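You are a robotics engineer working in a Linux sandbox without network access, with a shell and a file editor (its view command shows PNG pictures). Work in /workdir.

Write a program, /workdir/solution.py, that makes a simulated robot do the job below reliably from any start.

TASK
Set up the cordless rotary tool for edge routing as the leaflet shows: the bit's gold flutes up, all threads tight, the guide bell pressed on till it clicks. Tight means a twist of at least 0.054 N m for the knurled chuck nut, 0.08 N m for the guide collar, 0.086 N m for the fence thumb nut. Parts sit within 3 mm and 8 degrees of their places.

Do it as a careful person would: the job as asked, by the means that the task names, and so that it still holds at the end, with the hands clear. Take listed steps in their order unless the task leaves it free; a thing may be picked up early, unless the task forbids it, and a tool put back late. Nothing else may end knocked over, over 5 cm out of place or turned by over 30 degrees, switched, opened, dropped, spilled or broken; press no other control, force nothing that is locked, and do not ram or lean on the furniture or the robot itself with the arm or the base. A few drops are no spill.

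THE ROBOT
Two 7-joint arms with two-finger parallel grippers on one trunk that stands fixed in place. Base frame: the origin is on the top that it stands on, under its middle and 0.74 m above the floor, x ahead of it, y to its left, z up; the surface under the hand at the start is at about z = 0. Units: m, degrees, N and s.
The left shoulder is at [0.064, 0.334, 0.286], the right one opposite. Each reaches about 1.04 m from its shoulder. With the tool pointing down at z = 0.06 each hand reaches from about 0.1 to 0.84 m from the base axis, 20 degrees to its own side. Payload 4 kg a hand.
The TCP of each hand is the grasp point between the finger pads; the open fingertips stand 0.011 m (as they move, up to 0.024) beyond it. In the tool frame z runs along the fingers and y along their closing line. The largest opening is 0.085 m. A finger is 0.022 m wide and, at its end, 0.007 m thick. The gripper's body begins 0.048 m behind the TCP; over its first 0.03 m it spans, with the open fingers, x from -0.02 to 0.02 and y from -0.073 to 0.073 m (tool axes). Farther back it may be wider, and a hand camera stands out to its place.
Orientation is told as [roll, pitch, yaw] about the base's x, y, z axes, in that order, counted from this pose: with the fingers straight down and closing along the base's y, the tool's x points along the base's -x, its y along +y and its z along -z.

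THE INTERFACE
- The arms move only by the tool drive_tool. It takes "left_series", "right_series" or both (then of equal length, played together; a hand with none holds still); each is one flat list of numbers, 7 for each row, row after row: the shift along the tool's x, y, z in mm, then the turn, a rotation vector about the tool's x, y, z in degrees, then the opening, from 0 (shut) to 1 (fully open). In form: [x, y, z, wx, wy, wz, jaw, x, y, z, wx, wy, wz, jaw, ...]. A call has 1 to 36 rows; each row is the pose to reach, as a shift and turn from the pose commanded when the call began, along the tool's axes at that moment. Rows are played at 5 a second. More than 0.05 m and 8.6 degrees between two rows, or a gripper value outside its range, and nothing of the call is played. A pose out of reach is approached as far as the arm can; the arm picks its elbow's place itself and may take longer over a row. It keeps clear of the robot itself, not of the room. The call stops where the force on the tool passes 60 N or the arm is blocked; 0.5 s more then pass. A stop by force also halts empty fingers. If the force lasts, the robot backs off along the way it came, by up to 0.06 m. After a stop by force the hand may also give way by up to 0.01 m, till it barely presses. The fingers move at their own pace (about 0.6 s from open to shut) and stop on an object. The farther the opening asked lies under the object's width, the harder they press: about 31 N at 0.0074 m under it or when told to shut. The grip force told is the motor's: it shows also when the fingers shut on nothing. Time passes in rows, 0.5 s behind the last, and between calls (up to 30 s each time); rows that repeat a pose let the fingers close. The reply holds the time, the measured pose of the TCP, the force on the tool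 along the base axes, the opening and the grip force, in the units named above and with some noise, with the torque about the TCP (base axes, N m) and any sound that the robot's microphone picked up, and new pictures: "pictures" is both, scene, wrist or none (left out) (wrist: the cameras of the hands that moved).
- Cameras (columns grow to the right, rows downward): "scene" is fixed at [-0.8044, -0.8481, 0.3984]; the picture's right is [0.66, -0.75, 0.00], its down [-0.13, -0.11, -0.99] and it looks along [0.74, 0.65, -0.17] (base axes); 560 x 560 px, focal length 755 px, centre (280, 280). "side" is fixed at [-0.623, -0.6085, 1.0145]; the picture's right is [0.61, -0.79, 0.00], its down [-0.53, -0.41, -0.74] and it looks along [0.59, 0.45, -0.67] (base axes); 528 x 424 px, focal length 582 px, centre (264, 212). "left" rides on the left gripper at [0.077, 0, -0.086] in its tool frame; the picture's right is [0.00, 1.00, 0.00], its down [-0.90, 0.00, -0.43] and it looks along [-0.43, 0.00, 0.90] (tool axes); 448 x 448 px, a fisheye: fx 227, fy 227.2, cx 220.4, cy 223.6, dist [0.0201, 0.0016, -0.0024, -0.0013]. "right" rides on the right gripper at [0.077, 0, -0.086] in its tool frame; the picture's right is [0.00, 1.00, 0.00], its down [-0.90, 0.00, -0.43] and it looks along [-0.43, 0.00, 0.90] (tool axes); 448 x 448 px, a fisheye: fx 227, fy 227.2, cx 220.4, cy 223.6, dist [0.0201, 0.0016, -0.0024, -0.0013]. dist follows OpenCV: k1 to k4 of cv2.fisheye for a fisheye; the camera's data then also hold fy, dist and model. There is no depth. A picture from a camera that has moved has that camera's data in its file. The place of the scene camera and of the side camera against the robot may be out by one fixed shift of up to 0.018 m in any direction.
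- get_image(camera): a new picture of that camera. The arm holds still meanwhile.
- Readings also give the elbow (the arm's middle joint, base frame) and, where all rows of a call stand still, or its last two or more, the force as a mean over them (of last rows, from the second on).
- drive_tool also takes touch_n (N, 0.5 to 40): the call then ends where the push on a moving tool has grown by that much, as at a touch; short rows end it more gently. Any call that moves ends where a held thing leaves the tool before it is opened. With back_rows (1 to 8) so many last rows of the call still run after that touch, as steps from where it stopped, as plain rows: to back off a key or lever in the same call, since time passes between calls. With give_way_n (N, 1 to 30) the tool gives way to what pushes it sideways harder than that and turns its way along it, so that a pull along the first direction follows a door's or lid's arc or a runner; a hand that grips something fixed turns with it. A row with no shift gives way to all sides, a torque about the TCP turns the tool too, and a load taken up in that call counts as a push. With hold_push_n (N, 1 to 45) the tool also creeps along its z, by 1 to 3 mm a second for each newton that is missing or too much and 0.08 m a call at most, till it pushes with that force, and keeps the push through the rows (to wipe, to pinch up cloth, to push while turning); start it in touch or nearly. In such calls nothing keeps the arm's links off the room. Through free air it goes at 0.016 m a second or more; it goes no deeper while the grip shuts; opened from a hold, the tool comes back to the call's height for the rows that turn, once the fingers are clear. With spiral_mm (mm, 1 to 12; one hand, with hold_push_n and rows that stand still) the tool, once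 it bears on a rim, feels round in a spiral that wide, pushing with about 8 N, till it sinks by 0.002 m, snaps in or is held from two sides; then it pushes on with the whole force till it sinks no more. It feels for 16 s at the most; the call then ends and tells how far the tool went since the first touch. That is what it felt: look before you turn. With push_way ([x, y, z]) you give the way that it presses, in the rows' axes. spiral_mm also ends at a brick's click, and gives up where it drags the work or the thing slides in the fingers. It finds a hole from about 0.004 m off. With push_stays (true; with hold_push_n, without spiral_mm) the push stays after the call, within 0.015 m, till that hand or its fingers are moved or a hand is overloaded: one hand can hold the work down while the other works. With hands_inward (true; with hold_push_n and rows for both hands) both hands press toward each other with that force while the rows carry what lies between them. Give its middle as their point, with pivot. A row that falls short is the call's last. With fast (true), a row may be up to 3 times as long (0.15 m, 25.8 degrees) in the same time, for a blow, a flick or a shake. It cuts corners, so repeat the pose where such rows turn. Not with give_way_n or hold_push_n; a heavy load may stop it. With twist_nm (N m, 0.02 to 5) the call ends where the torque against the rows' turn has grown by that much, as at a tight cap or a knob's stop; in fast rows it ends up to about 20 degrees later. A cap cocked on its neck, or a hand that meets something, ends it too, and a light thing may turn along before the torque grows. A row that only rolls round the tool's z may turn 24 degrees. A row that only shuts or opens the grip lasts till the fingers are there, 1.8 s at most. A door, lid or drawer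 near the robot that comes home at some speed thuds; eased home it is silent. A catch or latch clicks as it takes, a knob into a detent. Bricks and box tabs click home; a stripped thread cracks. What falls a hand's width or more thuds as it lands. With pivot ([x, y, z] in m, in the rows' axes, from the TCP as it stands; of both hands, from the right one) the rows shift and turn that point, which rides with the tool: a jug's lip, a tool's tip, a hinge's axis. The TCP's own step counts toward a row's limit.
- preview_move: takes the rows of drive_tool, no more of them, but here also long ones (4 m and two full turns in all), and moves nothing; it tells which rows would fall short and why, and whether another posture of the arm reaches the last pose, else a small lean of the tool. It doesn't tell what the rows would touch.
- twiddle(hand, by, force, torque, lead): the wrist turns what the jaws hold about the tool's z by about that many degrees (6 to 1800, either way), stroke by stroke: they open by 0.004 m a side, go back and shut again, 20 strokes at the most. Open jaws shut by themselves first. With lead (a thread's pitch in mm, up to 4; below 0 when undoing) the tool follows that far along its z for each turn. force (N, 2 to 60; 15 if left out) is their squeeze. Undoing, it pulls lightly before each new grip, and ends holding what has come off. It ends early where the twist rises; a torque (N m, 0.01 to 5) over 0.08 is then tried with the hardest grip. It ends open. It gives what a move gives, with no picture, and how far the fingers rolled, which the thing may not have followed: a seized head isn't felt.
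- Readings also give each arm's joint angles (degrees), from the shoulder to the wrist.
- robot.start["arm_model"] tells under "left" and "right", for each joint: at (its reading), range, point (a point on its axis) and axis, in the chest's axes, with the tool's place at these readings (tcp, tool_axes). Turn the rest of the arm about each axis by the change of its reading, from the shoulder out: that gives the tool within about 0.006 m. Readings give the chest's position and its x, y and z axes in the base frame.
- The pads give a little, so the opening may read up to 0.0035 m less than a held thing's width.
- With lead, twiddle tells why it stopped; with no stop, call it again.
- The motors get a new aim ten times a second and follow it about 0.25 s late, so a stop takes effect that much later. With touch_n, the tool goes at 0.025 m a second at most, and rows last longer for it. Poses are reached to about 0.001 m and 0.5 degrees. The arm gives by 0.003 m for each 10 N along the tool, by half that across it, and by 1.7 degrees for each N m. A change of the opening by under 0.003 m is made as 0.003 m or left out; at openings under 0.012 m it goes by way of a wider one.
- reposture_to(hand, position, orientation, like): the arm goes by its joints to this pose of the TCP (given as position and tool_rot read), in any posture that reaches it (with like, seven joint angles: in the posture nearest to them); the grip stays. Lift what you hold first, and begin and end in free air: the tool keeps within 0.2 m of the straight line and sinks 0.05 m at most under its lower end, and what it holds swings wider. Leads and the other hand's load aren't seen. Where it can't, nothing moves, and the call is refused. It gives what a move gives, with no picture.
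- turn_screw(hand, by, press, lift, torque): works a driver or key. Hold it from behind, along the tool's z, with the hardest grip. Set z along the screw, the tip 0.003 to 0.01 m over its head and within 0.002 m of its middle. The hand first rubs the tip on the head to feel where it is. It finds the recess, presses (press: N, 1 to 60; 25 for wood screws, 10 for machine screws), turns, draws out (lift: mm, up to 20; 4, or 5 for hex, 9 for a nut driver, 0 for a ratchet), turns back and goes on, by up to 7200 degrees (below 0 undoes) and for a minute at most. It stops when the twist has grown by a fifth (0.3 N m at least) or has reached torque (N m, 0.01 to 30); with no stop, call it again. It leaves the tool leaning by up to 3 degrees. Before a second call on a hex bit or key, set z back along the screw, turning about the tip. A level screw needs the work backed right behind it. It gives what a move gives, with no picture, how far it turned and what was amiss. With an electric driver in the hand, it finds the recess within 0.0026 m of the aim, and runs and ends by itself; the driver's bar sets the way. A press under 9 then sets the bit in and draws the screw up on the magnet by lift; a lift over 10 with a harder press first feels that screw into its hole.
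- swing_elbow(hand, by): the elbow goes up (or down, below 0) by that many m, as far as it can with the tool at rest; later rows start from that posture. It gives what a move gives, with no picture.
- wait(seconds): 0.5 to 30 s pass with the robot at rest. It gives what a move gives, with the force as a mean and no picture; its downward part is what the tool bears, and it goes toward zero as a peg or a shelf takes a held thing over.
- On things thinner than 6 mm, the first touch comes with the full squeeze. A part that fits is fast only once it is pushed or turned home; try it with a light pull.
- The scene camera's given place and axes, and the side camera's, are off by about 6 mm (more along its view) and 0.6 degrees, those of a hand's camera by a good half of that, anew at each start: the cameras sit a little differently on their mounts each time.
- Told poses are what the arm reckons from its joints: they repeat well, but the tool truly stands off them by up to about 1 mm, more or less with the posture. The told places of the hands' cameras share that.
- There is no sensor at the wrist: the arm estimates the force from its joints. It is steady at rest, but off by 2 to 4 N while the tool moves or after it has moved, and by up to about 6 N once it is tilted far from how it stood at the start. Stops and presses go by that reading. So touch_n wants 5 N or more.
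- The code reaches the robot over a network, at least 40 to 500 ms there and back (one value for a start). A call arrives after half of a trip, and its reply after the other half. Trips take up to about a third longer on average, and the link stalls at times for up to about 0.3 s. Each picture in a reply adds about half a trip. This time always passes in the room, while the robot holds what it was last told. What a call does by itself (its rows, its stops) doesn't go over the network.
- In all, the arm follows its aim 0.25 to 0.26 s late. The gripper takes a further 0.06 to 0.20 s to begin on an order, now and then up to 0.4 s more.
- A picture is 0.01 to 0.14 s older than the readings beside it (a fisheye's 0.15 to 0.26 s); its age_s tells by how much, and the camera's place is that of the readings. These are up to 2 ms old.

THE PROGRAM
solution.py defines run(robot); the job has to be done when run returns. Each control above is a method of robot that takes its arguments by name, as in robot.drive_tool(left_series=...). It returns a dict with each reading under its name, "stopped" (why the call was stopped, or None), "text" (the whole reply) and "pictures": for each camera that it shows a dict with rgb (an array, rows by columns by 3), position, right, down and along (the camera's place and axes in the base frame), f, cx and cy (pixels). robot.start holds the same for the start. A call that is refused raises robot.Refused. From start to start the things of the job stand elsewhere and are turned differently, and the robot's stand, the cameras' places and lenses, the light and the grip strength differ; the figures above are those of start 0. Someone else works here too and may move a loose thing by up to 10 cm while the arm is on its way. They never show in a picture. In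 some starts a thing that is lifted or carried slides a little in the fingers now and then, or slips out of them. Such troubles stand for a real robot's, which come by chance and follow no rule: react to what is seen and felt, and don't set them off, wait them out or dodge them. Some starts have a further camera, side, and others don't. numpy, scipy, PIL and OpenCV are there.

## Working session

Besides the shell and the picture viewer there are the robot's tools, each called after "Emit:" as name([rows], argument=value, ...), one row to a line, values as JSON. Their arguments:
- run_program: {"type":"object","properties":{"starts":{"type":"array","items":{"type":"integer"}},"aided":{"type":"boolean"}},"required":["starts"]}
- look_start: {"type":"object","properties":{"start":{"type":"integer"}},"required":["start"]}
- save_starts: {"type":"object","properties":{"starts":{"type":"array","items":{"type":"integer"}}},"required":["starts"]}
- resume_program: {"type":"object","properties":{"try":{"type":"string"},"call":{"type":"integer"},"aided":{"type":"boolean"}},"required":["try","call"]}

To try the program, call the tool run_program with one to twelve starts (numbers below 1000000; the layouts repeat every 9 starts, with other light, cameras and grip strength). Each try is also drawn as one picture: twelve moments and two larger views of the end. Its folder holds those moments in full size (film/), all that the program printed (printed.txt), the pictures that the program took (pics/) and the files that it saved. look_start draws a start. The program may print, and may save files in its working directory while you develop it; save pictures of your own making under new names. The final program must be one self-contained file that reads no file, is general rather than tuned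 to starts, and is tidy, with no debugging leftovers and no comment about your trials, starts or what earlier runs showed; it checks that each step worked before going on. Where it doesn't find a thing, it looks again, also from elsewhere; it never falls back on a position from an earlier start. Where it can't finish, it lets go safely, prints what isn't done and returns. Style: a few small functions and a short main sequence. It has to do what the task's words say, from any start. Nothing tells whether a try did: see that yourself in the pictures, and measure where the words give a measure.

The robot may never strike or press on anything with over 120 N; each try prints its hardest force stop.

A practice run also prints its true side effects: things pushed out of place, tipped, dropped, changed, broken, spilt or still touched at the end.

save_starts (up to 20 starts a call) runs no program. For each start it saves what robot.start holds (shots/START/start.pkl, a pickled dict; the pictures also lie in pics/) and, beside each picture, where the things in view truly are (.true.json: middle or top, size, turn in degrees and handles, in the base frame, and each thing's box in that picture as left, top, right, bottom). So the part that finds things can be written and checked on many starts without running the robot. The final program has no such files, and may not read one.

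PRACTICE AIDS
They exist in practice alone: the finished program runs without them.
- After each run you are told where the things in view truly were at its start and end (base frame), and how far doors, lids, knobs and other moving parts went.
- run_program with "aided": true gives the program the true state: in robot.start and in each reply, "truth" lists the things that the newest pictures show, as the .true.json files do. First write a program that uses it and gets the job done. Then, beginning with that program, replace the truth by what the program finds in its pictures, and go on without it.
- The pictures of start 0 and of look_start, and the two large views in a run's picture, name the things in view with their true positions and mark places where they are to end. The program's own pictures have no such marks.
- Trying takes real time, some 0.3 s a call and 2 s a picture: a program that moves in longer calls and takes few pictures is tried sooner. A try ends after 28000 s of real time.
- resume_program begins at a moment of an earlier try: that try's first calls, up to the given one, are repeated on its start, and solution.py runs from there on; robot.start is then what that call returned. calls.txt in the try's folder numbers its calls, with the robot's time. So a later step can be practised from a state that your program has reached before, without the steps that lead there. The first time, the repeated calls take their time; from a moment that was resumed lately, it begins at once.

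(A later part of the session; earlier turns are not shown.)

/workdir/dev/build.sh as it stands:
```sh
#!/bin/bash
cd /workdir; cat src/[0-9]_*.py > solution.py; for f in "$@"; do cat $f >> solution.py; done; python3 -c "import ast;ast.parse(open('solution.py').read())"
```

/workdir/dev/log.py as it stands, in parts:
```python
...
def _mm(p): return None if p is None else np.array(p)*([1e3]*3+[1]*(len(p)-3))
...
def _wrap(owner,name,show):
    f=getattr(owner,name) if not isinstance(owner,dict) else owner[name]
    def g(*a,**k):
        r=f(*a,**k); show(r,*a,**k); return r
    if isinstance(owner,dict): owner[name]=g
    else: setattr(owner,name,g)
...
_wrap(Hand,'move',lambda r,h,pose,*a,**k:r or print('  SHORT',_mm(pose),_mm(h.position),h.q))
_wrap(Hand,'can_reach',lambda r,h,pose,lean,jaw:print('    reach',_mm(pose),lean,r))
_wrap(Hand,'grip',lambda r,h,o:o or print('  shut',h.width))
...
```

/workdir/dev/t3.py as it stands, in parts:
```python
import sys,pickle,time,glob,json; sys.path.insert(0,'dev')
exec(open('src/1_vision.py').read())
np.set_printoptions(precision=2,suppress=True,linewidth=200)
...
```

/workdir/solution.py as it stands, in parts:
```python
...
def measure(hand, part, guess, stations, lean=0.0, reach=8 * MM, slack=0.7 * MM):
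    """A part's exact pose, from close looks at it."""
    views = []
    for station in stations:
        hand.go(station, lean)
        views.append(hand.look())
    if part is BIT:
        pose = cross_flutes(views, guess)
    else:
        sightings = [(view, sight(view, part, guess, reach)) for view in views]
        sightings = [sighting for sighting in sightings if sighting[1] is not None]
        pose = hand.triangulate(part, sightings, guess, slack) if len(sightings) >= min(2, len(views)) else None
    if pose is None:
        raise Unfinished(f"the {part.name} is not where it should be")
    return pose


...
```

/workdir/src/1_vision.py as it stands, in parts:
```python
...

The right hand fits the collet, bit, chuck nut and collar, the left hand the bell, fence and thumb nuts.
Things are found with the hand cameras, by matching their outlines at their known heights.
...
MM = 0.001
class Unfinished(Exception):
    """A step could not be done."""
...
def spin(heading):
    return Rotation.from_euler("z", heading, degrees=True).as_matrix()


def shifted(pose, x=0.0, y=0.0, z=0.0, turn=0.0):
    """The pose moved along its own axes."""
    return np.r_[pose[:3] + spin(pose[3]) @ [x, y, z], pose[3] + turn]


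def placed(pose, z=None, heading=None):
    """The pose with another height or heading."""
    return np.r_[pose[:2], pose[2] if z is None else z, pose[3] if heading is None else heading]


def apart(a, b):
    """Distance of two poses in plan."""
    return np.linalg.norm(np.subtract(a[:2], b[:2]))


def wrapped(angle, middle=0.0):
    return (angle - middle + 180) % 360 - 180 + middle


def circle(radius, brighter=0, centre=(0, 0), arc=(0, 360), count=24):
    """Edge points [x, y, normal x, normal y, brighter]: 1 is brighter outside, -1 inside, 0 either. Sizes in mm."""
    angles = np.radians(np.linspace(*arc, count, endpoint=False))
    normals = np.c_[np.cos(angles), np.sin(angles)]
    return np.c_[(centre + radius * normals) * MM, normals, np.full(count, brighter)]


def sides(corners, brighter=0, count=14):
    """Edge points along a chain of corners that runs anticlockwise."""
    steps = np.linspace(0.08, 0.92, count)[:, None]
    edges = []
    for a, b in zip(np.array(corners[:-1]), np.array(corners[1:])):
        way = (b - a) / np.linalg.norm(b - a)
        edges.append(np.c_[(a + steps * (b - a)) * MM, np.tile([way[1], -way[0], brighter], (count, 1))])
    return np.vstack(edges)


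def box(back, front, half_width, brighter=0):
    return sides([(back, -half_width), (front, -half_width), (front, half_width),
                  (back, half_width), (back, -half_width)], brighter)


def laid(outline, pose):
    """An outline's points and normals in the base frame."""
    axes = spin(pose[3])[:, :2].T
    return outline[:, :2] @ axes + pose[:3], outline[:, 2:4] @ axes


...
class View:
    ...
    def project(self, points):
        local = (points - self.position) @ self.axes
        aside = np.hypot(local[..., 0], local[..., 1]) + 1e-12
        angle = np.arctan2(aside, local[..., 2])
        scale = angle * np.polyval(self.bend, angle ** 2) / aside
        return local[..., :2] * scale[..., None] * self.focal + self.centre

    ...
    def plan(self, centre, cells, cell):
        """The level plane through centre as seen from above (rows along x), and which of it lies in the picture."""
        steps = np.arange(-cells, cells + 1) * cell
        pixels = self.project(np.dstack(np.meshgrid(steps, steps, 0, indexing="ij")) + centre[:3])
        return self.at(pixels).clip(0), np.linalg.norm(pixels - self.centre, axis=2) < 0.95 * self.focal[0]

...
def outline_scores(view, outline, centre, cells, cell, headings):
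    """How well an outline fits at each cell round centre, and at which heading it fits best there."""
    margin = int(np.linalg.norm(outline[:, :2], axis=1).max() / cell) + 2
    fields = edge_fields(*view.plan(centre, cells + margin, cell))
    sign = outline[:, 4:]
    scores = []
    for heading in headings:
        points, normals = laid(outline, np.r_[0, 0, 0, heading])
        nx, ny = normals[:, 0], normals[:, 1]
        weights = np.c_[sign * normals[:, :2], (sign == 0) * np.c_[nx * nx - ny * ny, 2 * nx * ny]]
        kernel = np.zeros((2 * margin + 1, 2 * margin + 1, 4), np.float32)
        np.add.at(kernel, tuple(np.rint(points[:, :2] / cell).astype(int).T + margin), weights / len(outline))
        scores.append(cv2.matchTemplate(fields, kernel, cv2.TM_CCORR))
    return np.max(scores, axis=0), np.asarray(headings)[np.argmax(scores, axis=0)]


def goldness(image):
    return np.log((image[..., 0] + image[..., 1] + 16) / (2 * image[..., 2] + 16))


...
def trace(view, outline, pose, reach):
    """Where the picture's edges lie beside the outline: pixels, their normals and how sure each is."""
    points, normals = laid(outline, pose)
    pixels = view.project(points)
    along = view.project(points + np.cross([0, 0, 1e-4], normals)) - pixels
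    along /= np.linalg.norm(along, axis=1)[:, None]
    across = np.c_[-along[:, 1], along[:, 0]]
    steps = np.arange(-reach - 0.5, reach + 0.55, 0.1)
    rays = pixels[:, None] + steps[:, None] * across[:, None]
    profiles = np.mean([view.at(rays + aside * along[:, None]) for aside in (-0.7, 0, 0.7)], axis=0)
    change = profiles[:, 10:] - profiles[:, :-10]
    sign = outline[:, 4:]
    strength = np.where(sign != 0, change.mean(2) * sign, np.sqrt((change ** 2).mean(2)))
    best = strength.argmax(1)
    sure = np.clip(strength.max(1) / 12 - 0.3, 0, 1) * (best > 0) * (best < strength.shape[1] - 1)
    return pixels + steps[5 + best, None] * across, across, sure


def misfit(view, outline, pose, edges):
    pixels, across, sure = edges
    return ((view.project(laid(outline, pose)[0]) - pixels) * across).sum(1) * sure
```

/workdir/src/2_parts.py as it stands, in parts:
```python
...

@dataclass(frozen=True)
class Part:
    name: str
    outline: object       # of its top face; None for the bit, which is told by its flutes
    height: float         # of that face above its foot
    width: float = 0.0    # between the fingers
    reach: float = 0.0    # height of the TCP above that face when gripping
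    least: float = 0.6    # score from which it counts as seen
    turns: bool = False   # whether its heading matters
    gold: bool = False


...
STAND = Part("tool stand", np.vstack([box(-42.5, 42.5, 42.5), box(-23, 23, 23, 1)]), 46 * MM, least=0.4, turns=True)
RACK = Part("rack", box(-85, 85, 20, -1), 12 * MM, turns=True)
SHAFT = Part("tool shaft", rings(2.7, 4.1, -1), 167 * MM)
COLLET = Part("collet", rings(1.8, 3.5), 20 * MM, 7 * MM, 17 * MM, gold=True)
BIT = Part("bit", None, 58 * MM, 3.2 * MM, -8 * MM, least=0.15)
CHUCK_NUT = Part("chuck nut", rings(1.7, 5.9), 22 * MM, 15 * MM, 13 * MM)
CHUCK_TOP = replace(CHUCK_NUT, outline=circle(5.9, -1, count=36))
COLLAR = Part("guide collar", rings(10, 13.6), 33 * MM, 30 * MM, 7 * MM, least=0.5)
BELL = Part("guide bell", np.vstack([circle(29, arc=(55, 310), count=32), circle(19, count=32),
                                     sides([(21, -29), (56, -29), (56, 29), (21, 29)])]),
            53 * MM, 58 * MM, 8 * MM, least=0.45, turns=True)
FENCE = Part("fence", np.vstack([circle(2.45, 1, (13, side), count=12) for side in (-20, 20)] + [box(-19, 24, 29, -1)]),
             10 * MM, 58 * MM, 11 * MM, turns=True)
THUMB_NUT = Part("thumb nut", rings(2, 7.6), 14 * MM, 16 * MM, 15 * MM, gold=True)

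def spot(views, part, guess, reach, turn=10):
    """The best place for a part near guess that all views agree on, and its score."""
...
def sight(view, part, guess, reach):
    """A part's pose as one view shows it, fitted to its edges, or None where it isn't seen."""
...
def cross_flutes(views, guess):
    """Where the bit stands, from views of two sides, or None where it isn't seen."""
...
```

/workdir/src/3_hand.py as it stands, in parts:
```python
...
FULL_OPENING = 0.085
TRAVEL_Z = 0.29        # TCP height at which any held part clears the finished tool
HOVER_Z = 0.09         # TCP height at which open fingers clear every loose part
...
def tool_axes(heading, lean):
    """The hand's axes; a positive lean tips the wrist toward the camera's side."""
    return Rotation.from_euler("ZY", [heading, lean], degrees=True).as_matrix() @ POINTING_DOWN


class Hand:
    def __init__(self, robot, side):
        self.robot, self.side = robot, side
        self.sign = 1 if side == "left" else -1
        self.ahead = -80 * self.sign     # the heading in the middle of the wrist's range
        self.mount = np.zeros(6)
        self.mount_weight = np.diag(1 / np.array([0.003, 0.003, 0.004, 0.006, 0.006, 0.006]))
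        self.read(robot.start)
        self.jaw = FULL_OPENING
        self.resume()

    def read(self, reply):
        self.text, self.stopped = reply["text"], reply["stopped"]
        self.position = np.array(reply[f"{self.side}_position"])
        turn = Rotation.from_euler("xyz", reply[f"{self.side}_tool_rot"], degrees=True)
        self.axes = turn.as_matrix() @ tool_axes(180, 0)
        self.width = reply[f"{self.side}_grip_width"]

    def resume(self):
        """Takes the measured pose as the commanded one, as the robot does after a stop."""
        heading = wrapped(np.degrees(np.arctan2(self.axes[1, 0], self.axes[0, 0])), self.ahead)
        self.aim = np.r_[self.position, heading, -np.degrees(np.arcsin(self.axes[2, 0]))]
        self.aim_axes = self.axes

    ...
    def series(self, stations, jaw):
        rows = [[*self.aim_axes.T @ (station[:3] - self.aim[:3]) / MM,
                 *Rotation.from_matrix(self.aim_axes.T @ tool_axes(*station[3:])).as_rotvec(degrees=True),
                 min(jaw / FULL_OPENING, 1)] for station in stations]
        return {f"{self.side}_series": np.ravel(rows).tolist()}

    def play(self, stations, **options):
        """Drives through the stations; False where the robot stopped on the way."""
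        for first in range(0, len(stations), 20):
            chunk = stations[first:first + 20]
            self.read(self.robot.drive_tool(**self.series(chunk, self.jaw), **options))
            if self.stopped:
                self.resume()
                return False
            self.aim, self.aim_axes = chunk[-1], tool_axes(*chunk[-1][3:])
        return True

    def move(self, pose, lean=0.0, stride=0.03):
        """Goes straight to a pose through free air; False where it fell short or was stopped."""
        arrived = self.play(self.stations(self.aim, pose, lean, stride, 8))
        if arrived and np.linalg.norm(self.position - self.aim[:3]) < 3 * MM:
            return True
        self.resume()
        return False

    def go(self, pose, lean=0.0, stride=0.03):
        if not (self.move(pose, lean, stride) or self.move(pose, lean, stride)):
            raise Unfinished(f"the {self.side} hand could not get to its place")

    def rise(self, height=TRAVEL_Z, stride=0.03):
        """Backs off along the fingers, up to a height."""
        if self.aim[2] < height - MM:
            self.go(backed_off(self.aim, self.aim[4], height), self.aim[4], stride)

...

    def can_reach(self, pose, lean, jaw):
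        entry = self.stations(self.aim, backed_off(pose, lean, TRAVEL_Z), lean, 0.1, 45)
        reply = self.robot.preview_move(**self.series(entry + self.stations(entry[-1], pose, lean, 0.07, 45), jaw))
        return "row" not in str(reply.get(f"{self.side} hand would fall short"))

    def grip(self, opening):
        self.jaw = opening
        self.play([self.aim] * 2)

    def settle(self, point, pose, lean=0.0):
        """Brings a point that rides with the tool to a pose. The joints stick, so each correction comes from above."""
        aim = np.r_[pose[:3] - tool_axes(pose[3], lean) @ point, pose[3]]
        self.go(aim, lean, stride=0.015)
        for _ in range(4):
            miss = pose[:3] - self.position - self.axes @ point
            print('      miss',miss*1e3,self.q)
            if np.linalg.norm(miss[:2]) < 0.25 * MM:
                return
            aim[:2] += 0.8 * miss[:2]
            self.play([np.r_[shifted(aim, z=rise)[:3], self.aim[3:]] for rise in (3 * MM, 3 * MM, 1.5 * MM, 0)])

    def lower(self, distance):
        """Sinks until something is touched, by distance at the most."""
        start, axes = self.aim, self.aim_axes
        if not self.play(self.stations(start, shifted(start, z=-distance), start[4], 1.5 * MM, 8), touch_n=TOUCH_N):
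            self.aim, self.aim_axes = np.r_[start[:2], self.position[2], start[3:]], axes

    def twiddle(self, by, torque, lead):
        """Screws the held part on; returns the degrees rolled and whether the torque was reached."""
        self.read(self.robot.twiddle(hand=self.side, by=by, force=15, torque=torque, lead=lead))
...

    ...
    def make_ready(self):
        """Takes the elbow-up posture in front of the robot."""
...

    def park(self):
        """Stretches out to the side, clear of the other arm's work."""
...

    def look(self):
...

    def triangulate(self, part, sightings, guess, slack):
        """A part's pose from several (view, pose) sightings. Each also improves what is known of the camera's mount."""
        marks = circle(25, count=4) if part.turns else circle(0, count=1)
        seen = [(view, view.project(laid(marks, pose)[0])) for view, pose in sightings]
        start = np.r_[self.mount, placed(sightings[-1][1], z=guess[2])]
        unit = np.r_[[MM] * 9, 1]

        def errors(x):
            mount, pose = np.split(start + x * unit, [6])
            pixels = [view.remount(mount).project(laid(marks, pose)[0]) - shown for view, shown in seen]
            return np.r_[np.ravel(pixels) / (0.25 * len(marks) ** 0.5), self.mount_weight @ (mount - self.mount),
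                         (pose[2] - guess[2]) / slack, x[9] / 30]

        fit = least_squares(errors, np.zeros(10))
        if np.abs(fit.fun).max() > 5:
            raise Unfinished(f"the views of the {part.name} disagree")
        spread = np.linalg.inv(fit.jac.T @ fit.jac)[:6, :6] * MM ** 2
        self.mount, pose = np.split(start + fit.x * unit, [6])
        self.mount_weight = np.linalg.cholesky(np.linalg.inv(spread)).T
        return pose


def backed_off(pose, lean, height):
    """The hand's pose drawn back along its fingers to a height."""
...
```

```bash
cd /workdir; cat runs/014*/printed.txt | cut -c1-260
```

```text
    ! t=701 l [  92.  -185.2   89.5] [1.0, -2.4, -0.1] w 0.0853 left hand out of reach, approached as far as the arm can: row 2 (row 2: the arm would meet the robot's body; short by 0.0 m and 3.0 degrees)
    spot thumb nut 1 [  93.38 -186.     14.    -90.  ] 0.98
    spot thumb nut 1 [  93.76 -186.     14.    -90.  ] 0.97
  tri thumb nut [  93.65 -185.46   13.9   -90.  ] guess [  93. -186.   14.  -90.] mount [-2.26 -4.18  6.18] [-0.25  0.18  0.17] each [  93.49 -185.92   14.    -90.  ] [  93.78 -185.86   14.    -90.  ]
      miss [ 0.55 -0.06  0.8 ] [72.1, 50.0, -23.7, 90.6, 25.6, 44.9, 11.5]
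      miss [-0.15  0.64  0.9 ] [72.0, 50.1, -23.7, 90.5, 25.6, 45.0, 11.6]
      miss [-0.25  0.44  0.4 ] [72.0, 50.0, -23.7, 90.6, 25.6, 45.0, 11.6]
      miss [-0.25  0.04  1.1 ] [72.0, 50.0, -23.7, 90.6, 25.6, 44.9, 11.6]
  settle [  93.65 -185.46   28.9   -60.  ] miss [ 0.65  1.16 -0.3 ] q [ 72  50 -24  91  26  45  12]
  shut 0.0155
hold [ 0.17  0.14 15.  ]
    spot thumb nut 1 [  93.92 -185.46   13.9   -90.  ] 0.98
ref [-0.06 -0.1  15.  ] -30.0
  SHORT [145.84 -94.94 290.   -89.94] [ 198.2 -182.5  289.2] [56.2, 36.5, -37.0, 65.3, 20.9, 84.9, 58.3]
    spot thumb nut 1 [145.31 -94.43 260.9  -89.94] 0.84
now [-0.08  0.34 15.  ] 0.0
      miss [ 0.19 -0.37  0.67] [59.8, 21.9, -26.5, 91.4, 10.4, 69.1, 1.7]
      miss [ 0.09 -0.37  0.77] [59.8, 21.9, -26.5, 91.4, 10.4, 69.1, 1.7]
      miss [0.09 0.33 0.57] [59.8, 22.0, -26.5, 91.2, 10.5, 69.2, 1.7]
      miss [-0.01  0.13 -0.43] [59.7, 21.9, -26.6, 91.2, 10.4, 69.3, 1.8]
  settle [145.84 -94.94 242.67 -89.94] miss [ 0.01 -0.13  0.43] q [ 60  22 -27  91  10  69   2]
    ! t=729 l [146.1 -95.3 249.2] [-1.0, -2.0, 0.7] w 0.0155 stopped in row 10 (left hand): the force on the tool changed by as much as was asked; the commanded pose now lies on the row's line, as far along as the tool got
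  lower [146.1 -95.3 249.2] [-1.0, -2.0, 0.7]
thumb top [146.13 -95.52 234.2 ]
    ! t=752 l [146.5 -95.6 248.7] [0.4, -1.9, -0.6] w 0.0239 fingers rolled: 360.0 | strokes: 3
(360.0, False) [146.5 -95.6 248.7]
    ! t=784 l [146.2 -94.4 248.3] [0.6, -2.4, -2.0] w 0.0239 fingers rolled: 360.0 | strokes: 3
(360.0, False) [146.2 -94.4 248.3]
    ! t=815 l [147.5 -94.1 247.6] [-0.2, -2.5, -1.0] w 0.0239 fingers rolled: 360.0 | strokes: 3
(360.0, False) [147.5 -94.1 247.6]
    ! t=846 l [147.8 -93.3 248.3] [-0.1, -1.7, -0.7] w 0.0239 fingers rolled: 360.0 | strokes: 3
(360.0, False) [147.8 -93.3 248.3]
    ! t=877 l [147.3 -94.  249.7] [-0.1, -2.5, 0.8] w 0.0229 fingers rolled: 360.0 | strokes: 3
(360.0, False) [147.3 -94.  249.7]
    ! t=908 l [147.6 -94.  250.8] [0.1, -5.0, 0.5] w 0.0229 fingers rolled: 360.0 | strokes: 3
(360.0, False) [147.6 -94.  250.8]
    ! t=928 l [147.2 -93.9 250.6] [0.8, -1.0, 0.8] w 0.0239 fingers rolled: 2.0 | strokes: 2 | stopped: the twist at the wrist rose to the torque asked for
(2.0, True) [147.2 -93.9 250.6]
    spot thumb nut 1 [145.84 -94.63 230.67 -89.94] 0.95
    spot thumb nut 1 [145.53 -94.63 230.67 -89.94] 0.89
  tri thumb nut [145.86 -94.5  230.45 -89.94] guess [145.84 -94.94 230.67 -89.94] mount [-2.43 -4.16  6.18] [-0.25  0.17  0.17] each [145.61 -94.51 230.67 -89.94] [145.82 -94.76 230.67 -89.94]
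    spot thumb nut 1 [ -24.23 -122.     14.    -90.  ] 0.97
    spot thumb nut 1 [ -24.62 -122.38   14.    -90.  ] 0.87
  tri thumb nut [ -24.59 -122.25   14.09  -90.  ] guess [ -25. -122.   14.  -90.] mount [-2.4  -4.29  6.19] [-0.25  0.18  0.17] each [ -24.41 -122.16   14.    -90.  ] [ -24.68 -121.99   14.    -90.  ]
      miss [ 0.51 -0.55  0.29] [93.4, 43.0, -10.9, 103.1, 13.3, 35.2, -52.2]
      miss [ 0.61  0.35 -0.31] [93.4, 43.0, -11.0, 103.0, 13.3, 35.3, -52.1]
      miss [-0.59 -0.25  0.69] [93.3, 43.0, -10.9, 103.2, 13.3, 35.1, -52.0]
      miss [ 0.31 -0.25  0.49] [93.4, 43.0, -10.9, 103.1, 13.3, 35.2, -52.1]
  settle [ -24.59 -122.25   29.09  -60.  ] miss [-0.21 -0.05  0.31] q [ 93  43 -11 103  13  35 -52]
  shut 0.0161
hold [ 0.03 -0.18 15.31]
    spot thumb nut 1 [ -24.59 -121.98   14.09  -90.  ] 0.77
ref [ 0.16 -0.11 15.31] -30.0
    spot thumb nut 1 [105.57 -94.52 260.39 -89.94] 0.85
now [-0.28 -0.24 15.31] 0.0
      miss [ 0.46 -0.02 -0.02] [69.0, 20.2, -20.3, 92.5, 7.3, 68.5, -0.5]
      miss [-0.34  0.38  0.18] [68.9, 20.2, -20.3, 92.5, 7.3, 68.4, -0.5]
      miss [-0.04  0.18  0.58] [68.9, 20.2, -20.3, 92.6, 7.3, 68.4, -0.5]
  settle [105.84 -94.98 242.67 -89.94] miss [ 0.04 -0.18 -0.58] q [ 69  20 -20  93   7  68   0]
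    ! t=973 l [105.5 -95.5 249.7] [0.0, -1.2, 2.2] w 0.0161 stopped in row 10 (left hand): the force on the tool changed by as much as was asked; the commanded pose now lies on the row's line, as far along as the tool got
  lower [105.5 -95.5 249.7] [0.0, -1.2, 2.2]
thumb top [105.5  -95.59 234.39]
    ! t=998 l [107.2 -94.5 249.9] [1.2, -1.5, 0.4] w 0.0248 fingers rolled: 360.0 | strokes: 3
(360.0, False) [107.2 -94.5 249.9]
    ! t=1029 l [106.3 -93.5 251.1] [0.9, -4.0, 0.4] w 0.0245 fingers rolled: 360.0 | strokes: 3
(360.0, False) [106.3 -93.5 251.1]
    ! t=1060 l [106.5 -95.  251.5] [0.3, -3.0, -0.3] w 0.0245 fingers rolled: 360.0 | strokes: 3
(360.0, False) [106.5 -95.  251.5]
    ! t=1091 l [105.6 -94.5 251.6] [0.2, -3.2, -0.9] w 0.0239 fingers rolled: 360.0 | strokes: 3
(360.0, False) [105.6 -94.5 251.6]
    ! t=1122 l [105.1 -94.2 251.7] [-0.6, -1.6, -1.3] w 0.0239 fingers rolled: 360.0 | strokes: 3
(360.0, False) [105.1 -94.2 251.7]
    ! t=1160 l [105.1 -94.2 251.5] [1.0, -2.2, -0.4] w 0.0229 fingers rolled: 335.0 | strokes: 4 | stopped: the twist at the wrist rose to the torque asked for
(335.0, True) [105.1 -94.2 251.5]
    spot thumb nut 1 [105.52 -94.67 230.67 -89.94] 0.91
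    spot thumb nut 1 [105.52 -94.67 230.67 -89.94] 0.89
  tri thumb nut [105.53 -94.8  230.72 -89.94] guess [105.84 -94.98 230.67 -89.94] mount [-2.45 -4.29  6.19] [-0.24  0.18  0.18] each [105.52 -94.7  230.67 -89.94] [105.48 -94.85 230.67 -89.94]
    ! t=1184 l [104.8 -94.3 246.2] [0.3, -3.7, 1.0] w 0.0239 fingers rolled: 2.0 | strokes: 2 | stopped: the twist at the wrist rose to the torque asked for
0.09 (2.0, True) [104.8 -94.3 246.2] [0.41, 0.15, -0.16]
    ! t=1196 l [104.5 -94.4 246. ] [0.3, -2.2, -0.6] w 0.0239 fingers rolled: 2.0 | strokes: 2 | stopped: the twist at the wrist rose to the torque asked for
0.12 (2.0, True) [104.5 -94.4 246. ] [0.38, 0.2, -0.27]
    ! t=1207 l [104.4 -94.3 246. ] [1.3, -1.8, 0.0] w 0.0229 fingers rolled: 3.0 | strokes: 2 | stopped: the twist at the wrist rose to the torque asked for
0.16 (3.0, True) [104.4 -94.3 246. ] [0.41, 0.48, -0.08]
    ! t=1218 l [104.1 -93.8 246.2] [0.6, -2.3, -0.3] w 0.0229 fingers rolled: 2.0 | strokes: 2 | stopped: the twist at the wrist rose to the torque asked for
0.2 (2.0, True) [104.1 -93.8 246.2] [0.41, 0.06, -0.05]
    ! t=1230 l [103.7 -94.1 246.1] [0.2, -3.5, -0.2] w 0.0229 fingers rolled: 2.0 | strokes: 2 | stopped: the twist at the wrist rose to the torque asked for
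0.3 (2.0, True) [103.7 -94.1 246.1] [0.48, -0.04, -0.07]
    ! t=1239 l [102.8 -94.3 246.5] [1.4, -3.4, -1.6] w 0.0229 fingers rolled: 120.0 | strokes: 2
0.45 (120.0, False) [102.8 -94.3 246.5] [0.56, 0.36, -0.18]
    ! t=1256 l [101.7 -93.  246.2] [0.6, -3.2, -0.5] w 0.0248 fingers rolled: 120.0 | strokes: 2
0.7 (120.0, False) [101.7 -93.  246.2] [0.47, 0.13, -0.1]
```

```bash
cd /workdir
python3 - <<'E'
s=open('src/1_vision.py').read()
s=s.replace('''def circle(radius, brighter=0, centre=(0, 0), arc=(0, 360), count=24):
    """Edge points [x, y, normal x, normal y, brighter]: 1 is brighter outside, -1 inside, 0 either. Sizes in mm."""''','''def circle(radius, brighter=0, centre=(0, 0), arc=(0, 360), count=24, wall=0):
    """An outline: rows of [x, y, normal x, normal y, brighter, wall], from sizes in mm.

    brighter is 1 where the outside is the brighter side, -1 where the inside is, 0 for either.
    wall is the height of a side face that looks like the top, so that its lower edge shows instead.
    """''')
s=s.replace("normals, np.full(count, brighter)]","normals, np.tile([brighter, wall * MM], (count, 1))]")
s=s.replace("def sides(corners, brighter=0, count=14):\n    \"\"\"Edge points along","def sides(corners, brighter=0, count=14, wall=0):\n    \"\"\"An outline along")
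s=s.replace("np.tile([way[1], -way[0], brighter], (count, 1))","np.tile([way[1], -way[0], brighter, wall * MM], (count, 1))")
s=s.replace('''def laid(outline, pose):
    """An outline's points and normals in the base frame."""
    axes = spin(pose[3])[:, :2].T
    return outline[:, :2] @ axes + pose[:3], outline[:, 2:4] @ axes
''','''def laid(outline, pose, eye=None):
    """An outline's points and normals in the base frame, as they show from eye."""
    axes = spin(pose[3])[:, :2].T
    points, normals = outline[:, :2] @ axes + pose[:3], outline[:, 2:4] @ axes
    if eye is not None:
        points[:, 2] -= outline[:, 5] * (((eye - points) * normals).sum(1) > 0)
    return points, normals
''')
s=s.replace("outline[:, 4:]","outline[:, 4:5]")
s=s.replace("    points, normals = laid(outline, pose)\n","    points, normals = laid(outline, pose, view.position)\n")
s=s.replace("view.project(laid(outline, pose)[0]) - pixels","view.project(laid(outline, pose, view.position)[0]) - pixels")
s+='''

class Clutter:
    """A map of how unlike the bare top each place round centre looks, from 0 to 1."""

    CELL, CELLS = 2 * MM, 150

    def __init__(self, views, centre):
        self.centre = np.r_[centre[:2], 6 * MM]
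        maps = []
        for view in views:
            image, seen = view.plan(self.centre, self.CELLS, self.CELL)
            tones = np.dstack([np.log(image.mean(2) + 8) / 0.5, goldness(image) / 0.2])
            maps.append(np.where(seen, np.linalg.norm(tones - np.median(tones[seen], axis=0), axis=2), 1))
        self.map = np.clip(2 * np.min(maps, axis=0) - 1, 0, 1)

    def under(self, pose, xs, ys):
        """The mean over a grid of places, given in the pose's axes."""
        points = np.array([(x, y, 0) for x in xs for y in ys]) @ spin(pose[3]).T + pose[:3]
        cells = np.rint((points - self.centre)[:, :2] / self.CELL).astype(int) + self.CELLS
        return self.map[tuple(cells.clip(0, 2 * self.CELLS).T)].mean()
'''
open('src/1_vision.py','w').write(s)

s=open('src/2_parts.py').read()
s=s.replace("circle(29, arc=(55, 310), count=32), circle(19, count=32),","circle(29, arc=(55, 310), count=32, wall=3), circle(19, count=32),")
s=s.replace("(21, 29)])])","(21, 29)], wall=3)])")
s=s.replace("14 * MM, 16 * MM, 15 * MM, gold","14 * MM, 16 * MM, 12.5 * MM, gold")
s=s.replace('''THUMB_NUT =''','''FENCE_TOP = replace(FENCE, outline=box(-19, 24, 29, -1))
THUMB_NUT =''')
s=s.replace('''    gold: bool = False
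''','''    gold: bool = False
''')
open('src/2_parts.py','w').write(s)

s=open('src/3_hand.py').read()
s=s.replace('''            print('      miss',miss*1e3,self.q)
''','')
a=s.index("    def move(self"); b=s.index("    def go(self")
s=s[:a]+'''    def move(self, pose, lean=0.0, stride=0.03):
        """Goes straight to a pose through free air; False where it fell short or was stopped."""
        return self.play(self.stations(self.aim, pose, lean, stride, 8))

'''+s[b:]
s=s.replace('''            if self.stopped:
                self.resume()''','''            if self.stopped or "out of reach" in self.text:
                self.resume()''')
s=s.replace('''"""Drives through the stations; False where the robot stopped on the way."""''','''"""Drives through the stations; False where the robot stopped or fell short."""''')
a=s.index("    def can_reach(self"); b=s.index("    def grip(self")
s=s[:a]+'''    def can_follow(self, path, lean, jaw):
        stations = [self.aim]
        for pose in path:
            stations += self.stations(stations[-1], pose, lean, 0.1, 30)
        reply = self.robot.preview_move(**self.series(stations[1:], jaw))
        return "row" not in str(reply.get(f"{self.side} hand would fall short"))

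'''+s[b:]
a=s.index("    def settle(self"); b=s.index("    def lower(self")
s=s[:a]+'''    def settle(self, point, pose, lean=0.0):
        """Brings a point that rides with the tool to a pose. The joints stick, so each correction comes from above."""
        aim = np.r_[pose[:3] - tool_axes(pose[3], lean) @ point, pose[3]]
        self.go(aim, lean, stride=0.015)
        for _ in range(4):
            miss = pose[:3] - self.position - self.axes @ point
            if np.linalg.norm(miss[:2]) < 0.35 * MM:
                return
            aim[:2] += miss[:2] * (0.5 if np.linalg.norm(miss[:2]) < MM else 1)
            self.play([np.r_[shifted(aim, z=rise)[:3], self.aim[3:]] for rise in (3 * MM, 1.5 * MM, 0)])

'''+s[b:]
s=s.replace('''        self.width = reply[f"{self.side}_grip_width"]
''','''        self.width = reply[f"{self.side}_grip_width"]
        self.push = reply[f"{self.side}_contact_force"][2]
        self.sounds += re.findall(r"heard: (.*)", self.text)
''')
s=s.replace('''        self.read(robot.start)
''','''        self.sounds = []
        self.read(robot.start)
''')
s=s.replace('''    def triangulate(self, part, sightings, guess, slack):
        """A part's pose from several (view, pose) sightings. Each also improves what is known of the camera's mount."""''','''    def triangulate(self, part, sightings, guess, slack):
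        """A part's pose from (view, pose) sightings, its height being known to slack. Also refines the mount."""''')
open('src/3_hand.py','w').write(s)
E
cat > src/4_steps.py <<'E'


# ---------------------------------------------------------------- finding and measuring

SURVEYS = {  # pairs of hand poses from which the top is searched, the likeliest first
    "right": [[(0.19, 0.06, TRAVEL_Z, 180), (0.19, 0.18, TRAVEL_Z, 180)],
              [(0.18, 0.10, TRAVEL_Z, 90), (0.08, 0.10, TRAVEL_Z, 120)],
              [(0.20, -0.04, TRAVEL_Z, 200), (0.20, 0.04, TRAVEL_Z, 130)]],
    "left": [[(0.09, -0.13, TRAVEL_Z, -90), (0.20, -0.13, TRAVEL_Z, -90)],
             [(0.08, -0.15, TRAVEL_Z, -170), (0.16, -0.20, TRAVEL_Z, -170)],
             [(0.22, -0.22, TRAVEL_Z, -60), (0.24, -0.32, TRAVEL_Z, -80)]]}


def survey(hand, stations):
    hand.travel(np.array(stations[0]))
    views = []
    for station in stations:
        hand.move(station)
        views.append(hand.look())
    return views


def search(hand, part, surveys, levels, heading, turn=180):
    """A part's rough pose, standing on one of the levels, and the views that showed it."""
    for stations in surveys:
        views = survey(hand, stations)
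        x, y, _ = np.mean([view.position for view in views], axis=0)
        pose, score = max((spot(views, part, np.r_[x, y, level + part.height, heading], 0.24, turn) for level in levels),
                          key=lambda found: found[1])
        if score >= part.least:
            return pose, views
    raise Unfinished(f"the {part.name} is nowhere to be seen")


def measure(hand, part, guess, stations, lean=0.0, reach=8 * MM, slack=0.7 * MM):
    """A part's exact pose, from close looks at it."""
    views = []
    for station in stations:
        hand.go(station, lean)
        views.append(hand.look())
    if part is BIT:
        pose = cross_flutes(views, guess)
    else:
        sightings = [(view, sight(view, part, guess, reach)) for view in views]
        sightings = [sighting for sighting in sightings if sighting[1] is not None]
        pose = hand.triangulate(part, sightings, guess, slack) if len(sightings) >= min(2, len(views)) else None
    if pose is None:
        raise Unfinished(f"the {part.name} is not where it should be")
    return pose


def calibrate(hand, part, guess, height):
    """Measures a round face on the tool from five sides, which also shows how the camera sits."""
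    above = placed(guess, height, hand.facing)
    stations = [shifted(above, y=0.06 * hand.sign, z=0.05)] + [shifted(above, turn=turn) for turn in (-45, 0, 45)]
    stations.append(shifted(above, z=0.06))
    hand.travel(stations[0])
    return measure(hand, part, guess, stations, reach=14 * MM, slack=0.3 * MM)


def inspect(hand, part, guess, slack=2 * MM):
    """The pose of a part on the tool, which must be within 2 mm of its place."""
    above = placed(guess, max(guess[2] + 0.035, 0.23), hand.facing)
    hand.rise(above[2])
    hand.grip(FULL_OPENING)
    for turns in ((-35, 35), (15, -50)):
        try:
            pose = measure(hand, part, guess, [shifted(above, turn=turn) for turn in turns], reach=4 * MM, slack=slack)
        except Unfinished:
            continue
        if np.linalg.norm(pose[:3] - guess[:3]) < 2.5 * MM and abs(pose[3] - guess[3]) < 6:
            return pose
    raise Unfinished(f"the {part.name} does not sit in its place")


# ---------------------------------------------------------------- keeping clear

FINGER_LENGTH = 24 * MM   # from the TCP to the shut fingertips
HAND_BULK = np.array([    # spheres [x, y, z, radius] round the hand behind its fingers, in the tool's axes
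    (0, -48, -58, 26), (0, 48, -58, 26), (75, 0, -95, 24), (50, -25, -165, 26), (50, 25, -165, 26),
    (0, 0, -105, 42), (0, 0, -150, 46), (0, 0, -195, 46), (0, 0, -240, 46), (0, 0, -285, 46)]) * MM


class Bench:
    """The fixtures, and spheres round all that the hands must stay clear of."""

    def __init__(self, shaft, rack):
        self.shaft, self.rack = shaft, rack
        self.bulk = np.empty((0, 4))
        foot = placed(shaft, z=0)
        self.add(foot, [(x, y, 26, 22) for x in (-26, 0, 26) for y in (-26, 0, 26)])
        self.add(foot, [(0, 0, z, 25) for z in range(60, 200, 20)])
        self.add(np.zeros(4), [(0, 0, 30, 52), (45, 0, 65, 28)] + [(0, 0, z, 22) for z in range(100, 400, 30)])
        self.add(np.zeros(4), [(60, y, z, 55) for y in (-332, 332) for z in range(20, 320, 40)])

    def add(self, pose, spheres):
        spheres = np.array(spheres) * MM
        self.bulk = np.vstack([self.bulk, np.c_[spheres[:, :3] @ spin(pose[3]).T + pose[:3], spheres[:, 3]]])

    def clearance(self, path, lean, jaw):
        fingers = [(0, side * (jaw / 2 + aside), z, 0.012) for side in (-1, 1) for aside, z in ((0, 0.012), (0.01, -0.02))]
        hand = np.vstack([HAND_BULK, fingers])
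        poses = np.vstack([np.linspace(a, b, 8) for a, b in zip(path, path[1:])])
        centres = np.array([pose[:3] + hand[:, :3] @ tool_axes(pose[3], lean).T for pose in poses])
        gaps = np.linalg.norm(centres[:, :, None] - self.bulk[:, :3], axis=3) - hand[:, 3:] - self.bulk[:, 3]
        return gaps.min()

    def allows(self, hand, path, lean, jaw):
        return self.clearance(path, lean, jaw) > 4 * MM and hand.can_follow(path, lean, jaw)


def grip_pose(part, pose, heading, lean):
    """Where the hand stands to grip a part. When it leans, the lower corners of the fingertips reach down as far."""
    tips = pose[:3] + [0, 0, part.reach - FINGER_LENGTH + 6 * MM * np.sin(np.radians(lean))]
    return np.r_[tips - tool_axes(heading, lean) @ [lean / 6 * MM, 0, FINGER_LENGTH], heading]


def free_headings(hand, bench, part, pose, clutter, lean):
    """The headings at which a part can be gripped, the freest first."""
    turns = range(0, 360, 15) if not part.turns else (0, 90, 180, 270) if part is FENCE and lean else (0,)
    headings = [wrapped(pose[3] + turn, hand.ahead) for turn in turns]
    pads = (part.width / 2 + np.arange(5, 15, 3) * MM) * [[-1], [1]]

    def cost(heading):
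        grip = grip_pose(part, pose, heading, lean)
        room = bench.clearance([backed_off(grip, lean, TRAVEL_Z), grip], lean, part.width + 0.01)
        return (4 * clutter.under(placed(pose, heading=heading), np.arange(-12, 13, 4) * MM, pads.ravel())
                + clutter.under(grip, np.arange(50, 101, 10) * MM, np.arange(-40, 41, 10) * MM)
                + 60 * max(0.03 - room, 0) + (0 if lean else abs(heading - hand.facing) / 180))

    return sorted((heading for heading in headings if abs(heading - hand.ahead) <= 152), key=cost)


def plan_grip(hand, bench, part, pose, clutter):
    """The hand's heading and lean for gripping a part, and the poses from which it looks at the part first."""
    for lean, tries in ((0, 5), (15, 3), (30, 3), (40, 3)):
        for heading in free_headings(hand, bench, part, pose, clutter, lean)[:tries]:
            grip = grip_pose(part, pose, heading, lean)
            hover = backed_off(grip, lean, max(HOVER_Z, grip[2] + 0.035))
            for turns in [(0,)] if lean else [(-35, 35), (60, 0), (-60, 0)]:
                looks = [shifted(hover, turn=turn) for turn in turns]
                if (all(abs(look[3] - hand.ahead) <= 152 for look in looks)
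                        and bench.allows(hand, [backed_off(looks[0], lean, TRAVEL_Z), *looks, hover], lean, LOOK_OPENING)
                        and bench.allows(hand, [backed_off(grip, lean, TRAVEL_Z), grip], lean, part.width + 0.01)):
                    return heading, lean, looks
    raise Unfinished(f"the {part.name} stands where the hand cannot get at it")


# ---------------------------------------------------------------- picking up and putting in

LOOK_OPENING = FULL_OPENING
PECKS = [(0, 0), (0, 0), (0.8, 0), (-0.8, 0), (0, 0.8), (0, -0.8), (1.6, 0), (-1.6, 0),
         (0.8, 1.4), (-0.8, -1.4), (-0.8, 1.4), (0.8, -1.4), (2.4, 0), (-2.4, 0)]


@dataclass
class Hold:
    """A part in the hand."""
    part: Part
    origin: np.ndarray    # where it stood, with the hand's heading
    point: np.ndarray     # the middle of its top face, in the tool's axes
    lean: float


def take(hand, part, pose, heading, lean):
    """Closes the fingers on a part that the hand hovers over, and lifts it a little."""
    grip = grip_pose(part, pose, heading, lean)
    hand.go(backed_off(grip, lean, hand.aim[2]), lean)
    hand.grip(part.width + 0.01)
    hand.go(backed_off(grip, lean, grip[2] + 0.022), lean)
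    if not hand.play(hand.stations(hand.aim, grip, lean, 2.5 * MM, 8), touch_n=10) and hand.position[2] > grip[2] + 2 * MM:
        raise Unfinished(f"something is in the way beside the {part.name}")
    hand.settle(np.zeros(3), grip, lean)
    hand.grip(0)
    if not 0.75 * part.width - 1.5 * MM < hand.width < part.width + 2.5 * MM:
        hand.grip(part.width + 0.01)
        raise Unfinished(f"the fingers missed the {part.name}")
    point = hand.axes.T @ (pose[:3] - hand.position) * [1, 0, 1]
    hand.hold = Hold(part, placed(pose, heading=heading), point, lean)
    hand.go(shifted(hand.aim, z=0.02), lean, stride=0.005)


def held_pose(hand):
    return np.r_[hand.position + hand.axes @ hand.hold.point, hand.aim[3]]


def carry(hand, pose):
    hold = hand.hold
    hand.travel(np.r_[pose[:3] - tool_axes(pose[3], hold.lean) @ hold.point, pose[3]], hold.lean)
    if hand.width < 0.75 * hold.part.width - 1.5 * MM:
        hand.hold = None
        raise Unfinished(f"the {hold.part.name} slipped out of the fingers")
    view = hand.look()
    if hold.part is not BIT:
        seen = sight(view, hold.part, held_pose(hand), 6 * MM)
        print("   in hand", None if seen is None else hand.axes.T @ (seen[:3] - held_pose(hand)[:3]) * 1e3)


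def seat(hand, goal, entry):
    """Lowers the held part from entry above its goal until it rests there, feeling round where it catches."""
    hold, height = hand.hold, entry + 3 * MM
    for x, y in PECKS:
        hand.settle(hold.point, shifted(goal, x * MM, y * MM, height), hold.lean)
        hand.lower(height + 3 * MM)
        short = held_pose(hand)[2] - goal[2]
        print("   short", hold.part.name, short * 1e3)
        if short < 1.8 * MM:
            return
        height = short + 3 * MM
        hand.go(shifted(hand.aim, z=3 * MM), hold.lean)
    raise Unfinished(f"the {hold.part.name} will not go in")


def let_go(hand):
    hand.grip(hand.width + 0.01)
    hand.hold = None


def put_down(hand, pose):
    carry(hand, shifted(pose, z=0.02))
    seat(hand, pose, 0.015)
    let_go(hand)


def free_place(hand, bench, clutter):
    """A bare place on the top near the held part's own, with room all round for an upright hand."""
    hold = hand.hold
    steps = np.arange(-0.2, 0.21, 0.02)
    patch = np.linspace(-1, 1, 15) * (hold.part.width / 2 + 0.025)
    places = [placed(hold.origin + [x, y, 0, 0], z=hold.part.height) for x in steps for y in steps]
    places = [place for place in places if apart(place, (0.06, 0.332 * hand.sign)) > 0.29
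              and (np.linalg.norm(bench.bulk[:, :2] - place[:2], axis=1) - bench.bulk[:, 3]).min() > 0.1]
    for place in sorted(places, key=lambda p: 10 * clutter.under(p, patch, patch) + apart(p, hold.origin))[:12]:
        grip = grip_pose(hold.part, place, place[3], hold.lean)
        if bench.allows(hand, [backed_off(grip, hold.lean, TRAVEL_Z), grip], hold.lean, hand.width + 0.01):
            return place
    raise Unfinished(f"there is no room to set the {hold.part.name} down")


def pick(hand, bench, part, attempt):
    """Finds a part and takes it with the hand upright. One in a tight corner is first set down in the open."""
    surveys, levels = SURVEYS[hand.side], [0.0]
    if part in (COLLET, BIT, CHUCK_NUT):
        over = placed(bench.rack, 0.13)
        surveys = [[placed(shifted(over, x=x), heading=hand.facing) for x in (0.045, -0.025)]] + surveys
        levels = {COLLET: [RACK.height + MM], BIT: [RACK.height], CHUCK_NUT: [RACK.height, 0.0]}[part]
    for _ in range(2):
        hand.rise()
        hand.grip(LOOK_OPENING)
        guess, views = search(hand, part, surveys[attempt // 2:] + surveys[:attempt // 2], levels, hand.facing)
        clutter = Clutter(views, guess)
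        heading, lean, looks = plan_grip(hand, bench, part, guess, clutter)
        hand.travel(looks[0], lean)
        pose = measure(hand, part, guess, looks, lean)
        if part.turns:
            heading += wrapped(pose[3] - guess[3])
        take(hand, part, pose, heading, lean)
        if not lean:
            return
        hand.rise()
        put_down(hand, free_place(hand, bench, clutter))
    raise Unfinished(f"the {part.name} cannot be taken upright")


def bring(hand, bench, part, goal, entry):
    """Fetches a part and seats it at its goal; it is still held afterwards."""
    for attempt in range(6):
        try:
            pick(hand, bench, part, attempt)
            goal = goal if part.turns else placed(goal, heading=hand.facing)
            carry(hand, shifted(goal, z=entry + 0.01))
            seat(hand, goal, entry)
            return
        except Unfinished as trouble:
            print(f"Trying again: {trouble}.")
            if hand.hold:
                put_down(hand, hand.hold.origin)
    raise Unfinished(f"the {part.name} could not be put in its place")


# ---------------------------------------------------------------- the steps

def find_tool(hand):
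    """Finds the tool in its stand and the rack of small parts."""
    surveys = [[(0.19, -0.08, TRAVEL_Z, 180), (0.19, 0.05, TRAVEL_Z, 180)]] + SURVEYS[hand.side]
    stand, _ = search(hand, STAND, surveys, [0.0], -90, turn=45)
    rack, _ = search(hand, RACK, SURVEYS[hand.side], [0.0], stand[3], turn=90)
    shaft = calibrate(hand, SHAFT, placed(stand, z=SHAFT.height), SHAFT.height + 0.03)
    return Bench(shaft, rack)


def drop_in(hand, bench, part, goal, entry, shown=None):
    """Sets a part in its place, lets go, and returns its pose there."""
    bring(hand, bench, part, goal, entry)
    let_go(hand)
    return inspect(hand, shown or part, goal)


def screw_on(hand, bench, part, goal, entry, travel, lead, torque, shown=None):
    """Sets a part on its thread and screws it down by travel to its goal, until a second try finds it tight too."""
    bring(hand, bench, part, shifted(goal, z=travel), entry)
    hand.hold = None
    turned = 0
    for _ in range(8):
        rolled, tight = hand.twiddle(720, torque, lead)
        if tight and rolled < 15:
            return inspect(hand, shown or part, goal)
        turned += rolled
        hand.go(placed(goal, goal[2] + part.reach + max(travel - turned / 360 * lead * MM, 0), hand.aim[3]))
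    raise Unfinished(f"the {part.name} does not come tight")


def press_on_bell(hand, bench, goal):
    """Sets the bell on the collar and presses its ring down with both fingertips until it clicks."""
    bring(hand, bench, BELL, shifted(goal, z=MM), 0.06)
    hand.sounds.clear()
    let_go(hand)
    hand.rise(goal[2] + 0.03)
    hand.grip(0.041)
    hand.settle(np.zeros(3), shifted(goal, z=0.028))
    for _ in range(20):
        if {"snap", "click"} & set(" ".join(hand.sounds).replace(",", " ").split()):
            bench.add(goal, [(x, y, 5, 20) for x in (-10, 15, 40) for y in (-14, 14)])
            return inspect(hand, BELL, goal)
        if hand.push > 52:
            break
        hand.move(shifted(hand.aim, z=-2 * MM))
    raise Unfinished("the bell does not click")


def take_places(left, right):
    """Draws both hands back from the window, parks the left arm and readies the right."""
    for hand in (left, right):
        hand.rise(0.45)
        hand.go(np.r_[0.25, hand.aim[1:4]])
    left.go([0.23, 0.16, 0.42, -130])
    left.make_ready()
    left.park()
    right.make_ready()


def change_arms(left, right):
    right.rise(0.35)
    right.go([0.23, -0.16, 0.42, 130])
    right.park()
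    left.go([0.06, 0.57, 0.42, 0])
    left.make_ready()


def assemble(left, right):
    """Does the leaflet's steps; yields each one's name before it begins."""
    yield "finding the tool"
    take_places(left, right)
    bench = find_tool(right)
    shaft = bench.shaft
    yield "collet"
    collet = drop_in(right, bench, COLLET, shifted(shaft, z=8 * MM), entry=12 * MM)
    yield "bit"
    tip = drop_in(right, bench, BIT, placed(collet, shaft[2] + 45 * MM), entry=21 * MM)
    yield "chuck nut"
    nut = screw_on(right, bench, CHUCK_NUT, placed((tip + shaft) / 2, shaft[2] + 13 * MM), entry=52 * MM,
                   travel=2.2 * MM, lead=0.8, torque=0.1, shown=CHUCK_TOP)
    yield "guide collar"
    screw_on(right, bench, COLLAR, placed(nut, shaft[2] + 7.5 * MM), entry=67 * MM, travel=3.5 * MM, lead=2, torque=0.15)
    yield "guide bell"
    change_arms(left, right)
    nut = calibrate(left, CHUCK_TOP, placed(nut, shaft[2] + 13 * MM), shaft[2] + 0.065)
    bell = press_on_bell(left, bench, shifted(nut, z=26.5 * MM))
    yield "fence"
    drop_in(left, bench, FENCE, shifted(bell, x=32 * MM, z=10 * MM), entry=19 * MM, shown=FENCE_TOP)
    for name, y in (("first thumb nut", 20 * MM), ("second thumb nut", -20 * MM)):
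        yield name
        screw_on(left, bench, THUMB_NUT, shifted(bell, 45 * MM, y, 24 * MM), entry=6 * MM,
                 travel=3.6 * MM, lead=0.7, torque=0.15)


def run(robot):
    left, right = Hand(robot, "left"), Hand(robot, "right")
    step = None
    try:
        for step in assemble(left, right):
            print(f"Step: {step}")
        print("Done: the tool is set up for edge routing.")
    except (Unfinished, robot.Refused) as trouble:
        print(f"Not done: {step}, and the steps after it ({trouble}).")
    for hand in (left, right):
        hand.rise(0.35)
E
python3 - <<'E'
s=open('src/3_hand.py').read()
s=s.replace('''        self.mount = np.zeros(6)
''','''        self.facing = -90 if side == "left" else 180   # the heading for work on the tool
        self.hold = None
        self.mount = np.zeros(6)
''')
open('src/3_hand.py','w').write(s)
s=open('src/2_parts.py').read()
s=s.replace("@dataclass(frozen=True)","@dataclass(eq=False)")
open('src/2_parts.py','w').write(s)
s=open('dev/log.py').read()
s=s.replace("_wrap(Hand,'can_reach',lambda r,h,pose,lean,jaw:print('    reach',_mm(pose),lean,r))","""_wrap(Hand,'can_follow',lambda r,h,path,lean,jaw:r or print('    cannot follow',_mm(path[0]),_mm(path[-1]),lean))
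_wrap(G,'plan_grip',lambda r,h,b,p,*a:print('  plan',p.name,r[0],r[1],[l[3] for l in r[2]]))
_wrap(G,'free_place',lambda r,*a:print('  free place',_mm(r)))
_as=assemble
def assemble(l,r):
    for s in _as(l,r):
        print('== t',max(l.reply['t'],r.reply['t']),'real',round(_time.time()-_T0)); yield s
_T0=_time.time()""")
open('dev/log.py','w').write(s)
E
cat > dev/exp.py <<'E'


def run(robot):
    left, right = Hand(robot, "left"), Hand(robot, "right")
    take_places(left,right); bench=find_tool(right); print('shaft',_mm(bench.shaft),'rack',_mm(bench.rack))
    print('mast',[right.can_follow([np.array([x,y,0.29,h]),np.array([x,y,z,h])],0,0.02) for x,y,z,h in ((0.04,0.0,0.06,0),(0.0,0.06,0.04,90),(0.0,0.08,0.04,90),(0,0.1,0.04,90))])
    def dry(hand,part):
        surveys, levels = SURVEYS[hand.side], [0.0]
        if part in (COLLET, BIT, CHUCK_NUT):
            over = placed(bench.rack, 0.13)
            surveys = [[placed(shifted(over, x=x), heading=hand.facing) for x in (0.045, -0.025)]] + surveys
            levels = {COLLET: [RACK.height + MM], BIT: [RACK.height], CHUCK_NUT: [RACK.height, 0.0]}[part]
        key=tuple(surveys[0][0])
        if key not in C: C[key]=survey(hand,surveys[0])
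        views=C[key]; x,y,_=np.mean([v.position for v in views],0)
        guess,sc=max((spot(views, part, np.r_[x, y, level + part.height, hand.facing], 0.24, 180) for level in levels),key=lambda f:f[1])
        cl=Clutter(views,guess); cv2.imwrite('clutter_%s.png'%part.name.replace(' ',''),(cl.map[::-1,::-1]*255).astype(np.uint8))
        try: plan_grip(hand,bench,part,guess,cl)
        except Unfinished as e: print(e)
    C={}
    for p in (COLLET,BIT,CHUCK_NUT,COLLAR): dry(right,p)
    change_arms(left,right)
    calibrate(left,SHAFT,bench.shaft,0.23)
    dry(left,BELL); bench.add(shifted(bench.shaft,z=0.04), [(x, y, 5, 20) for x in (-10, 15, 40) for y in (-14, 14)])
    dry(left,FENCE); dry(left,THUMB_NUT)
    print('real',_time.time()-_T0)
E
dev/build.sh dev/log.py dev/exp.py
```

```text
(no output)
```

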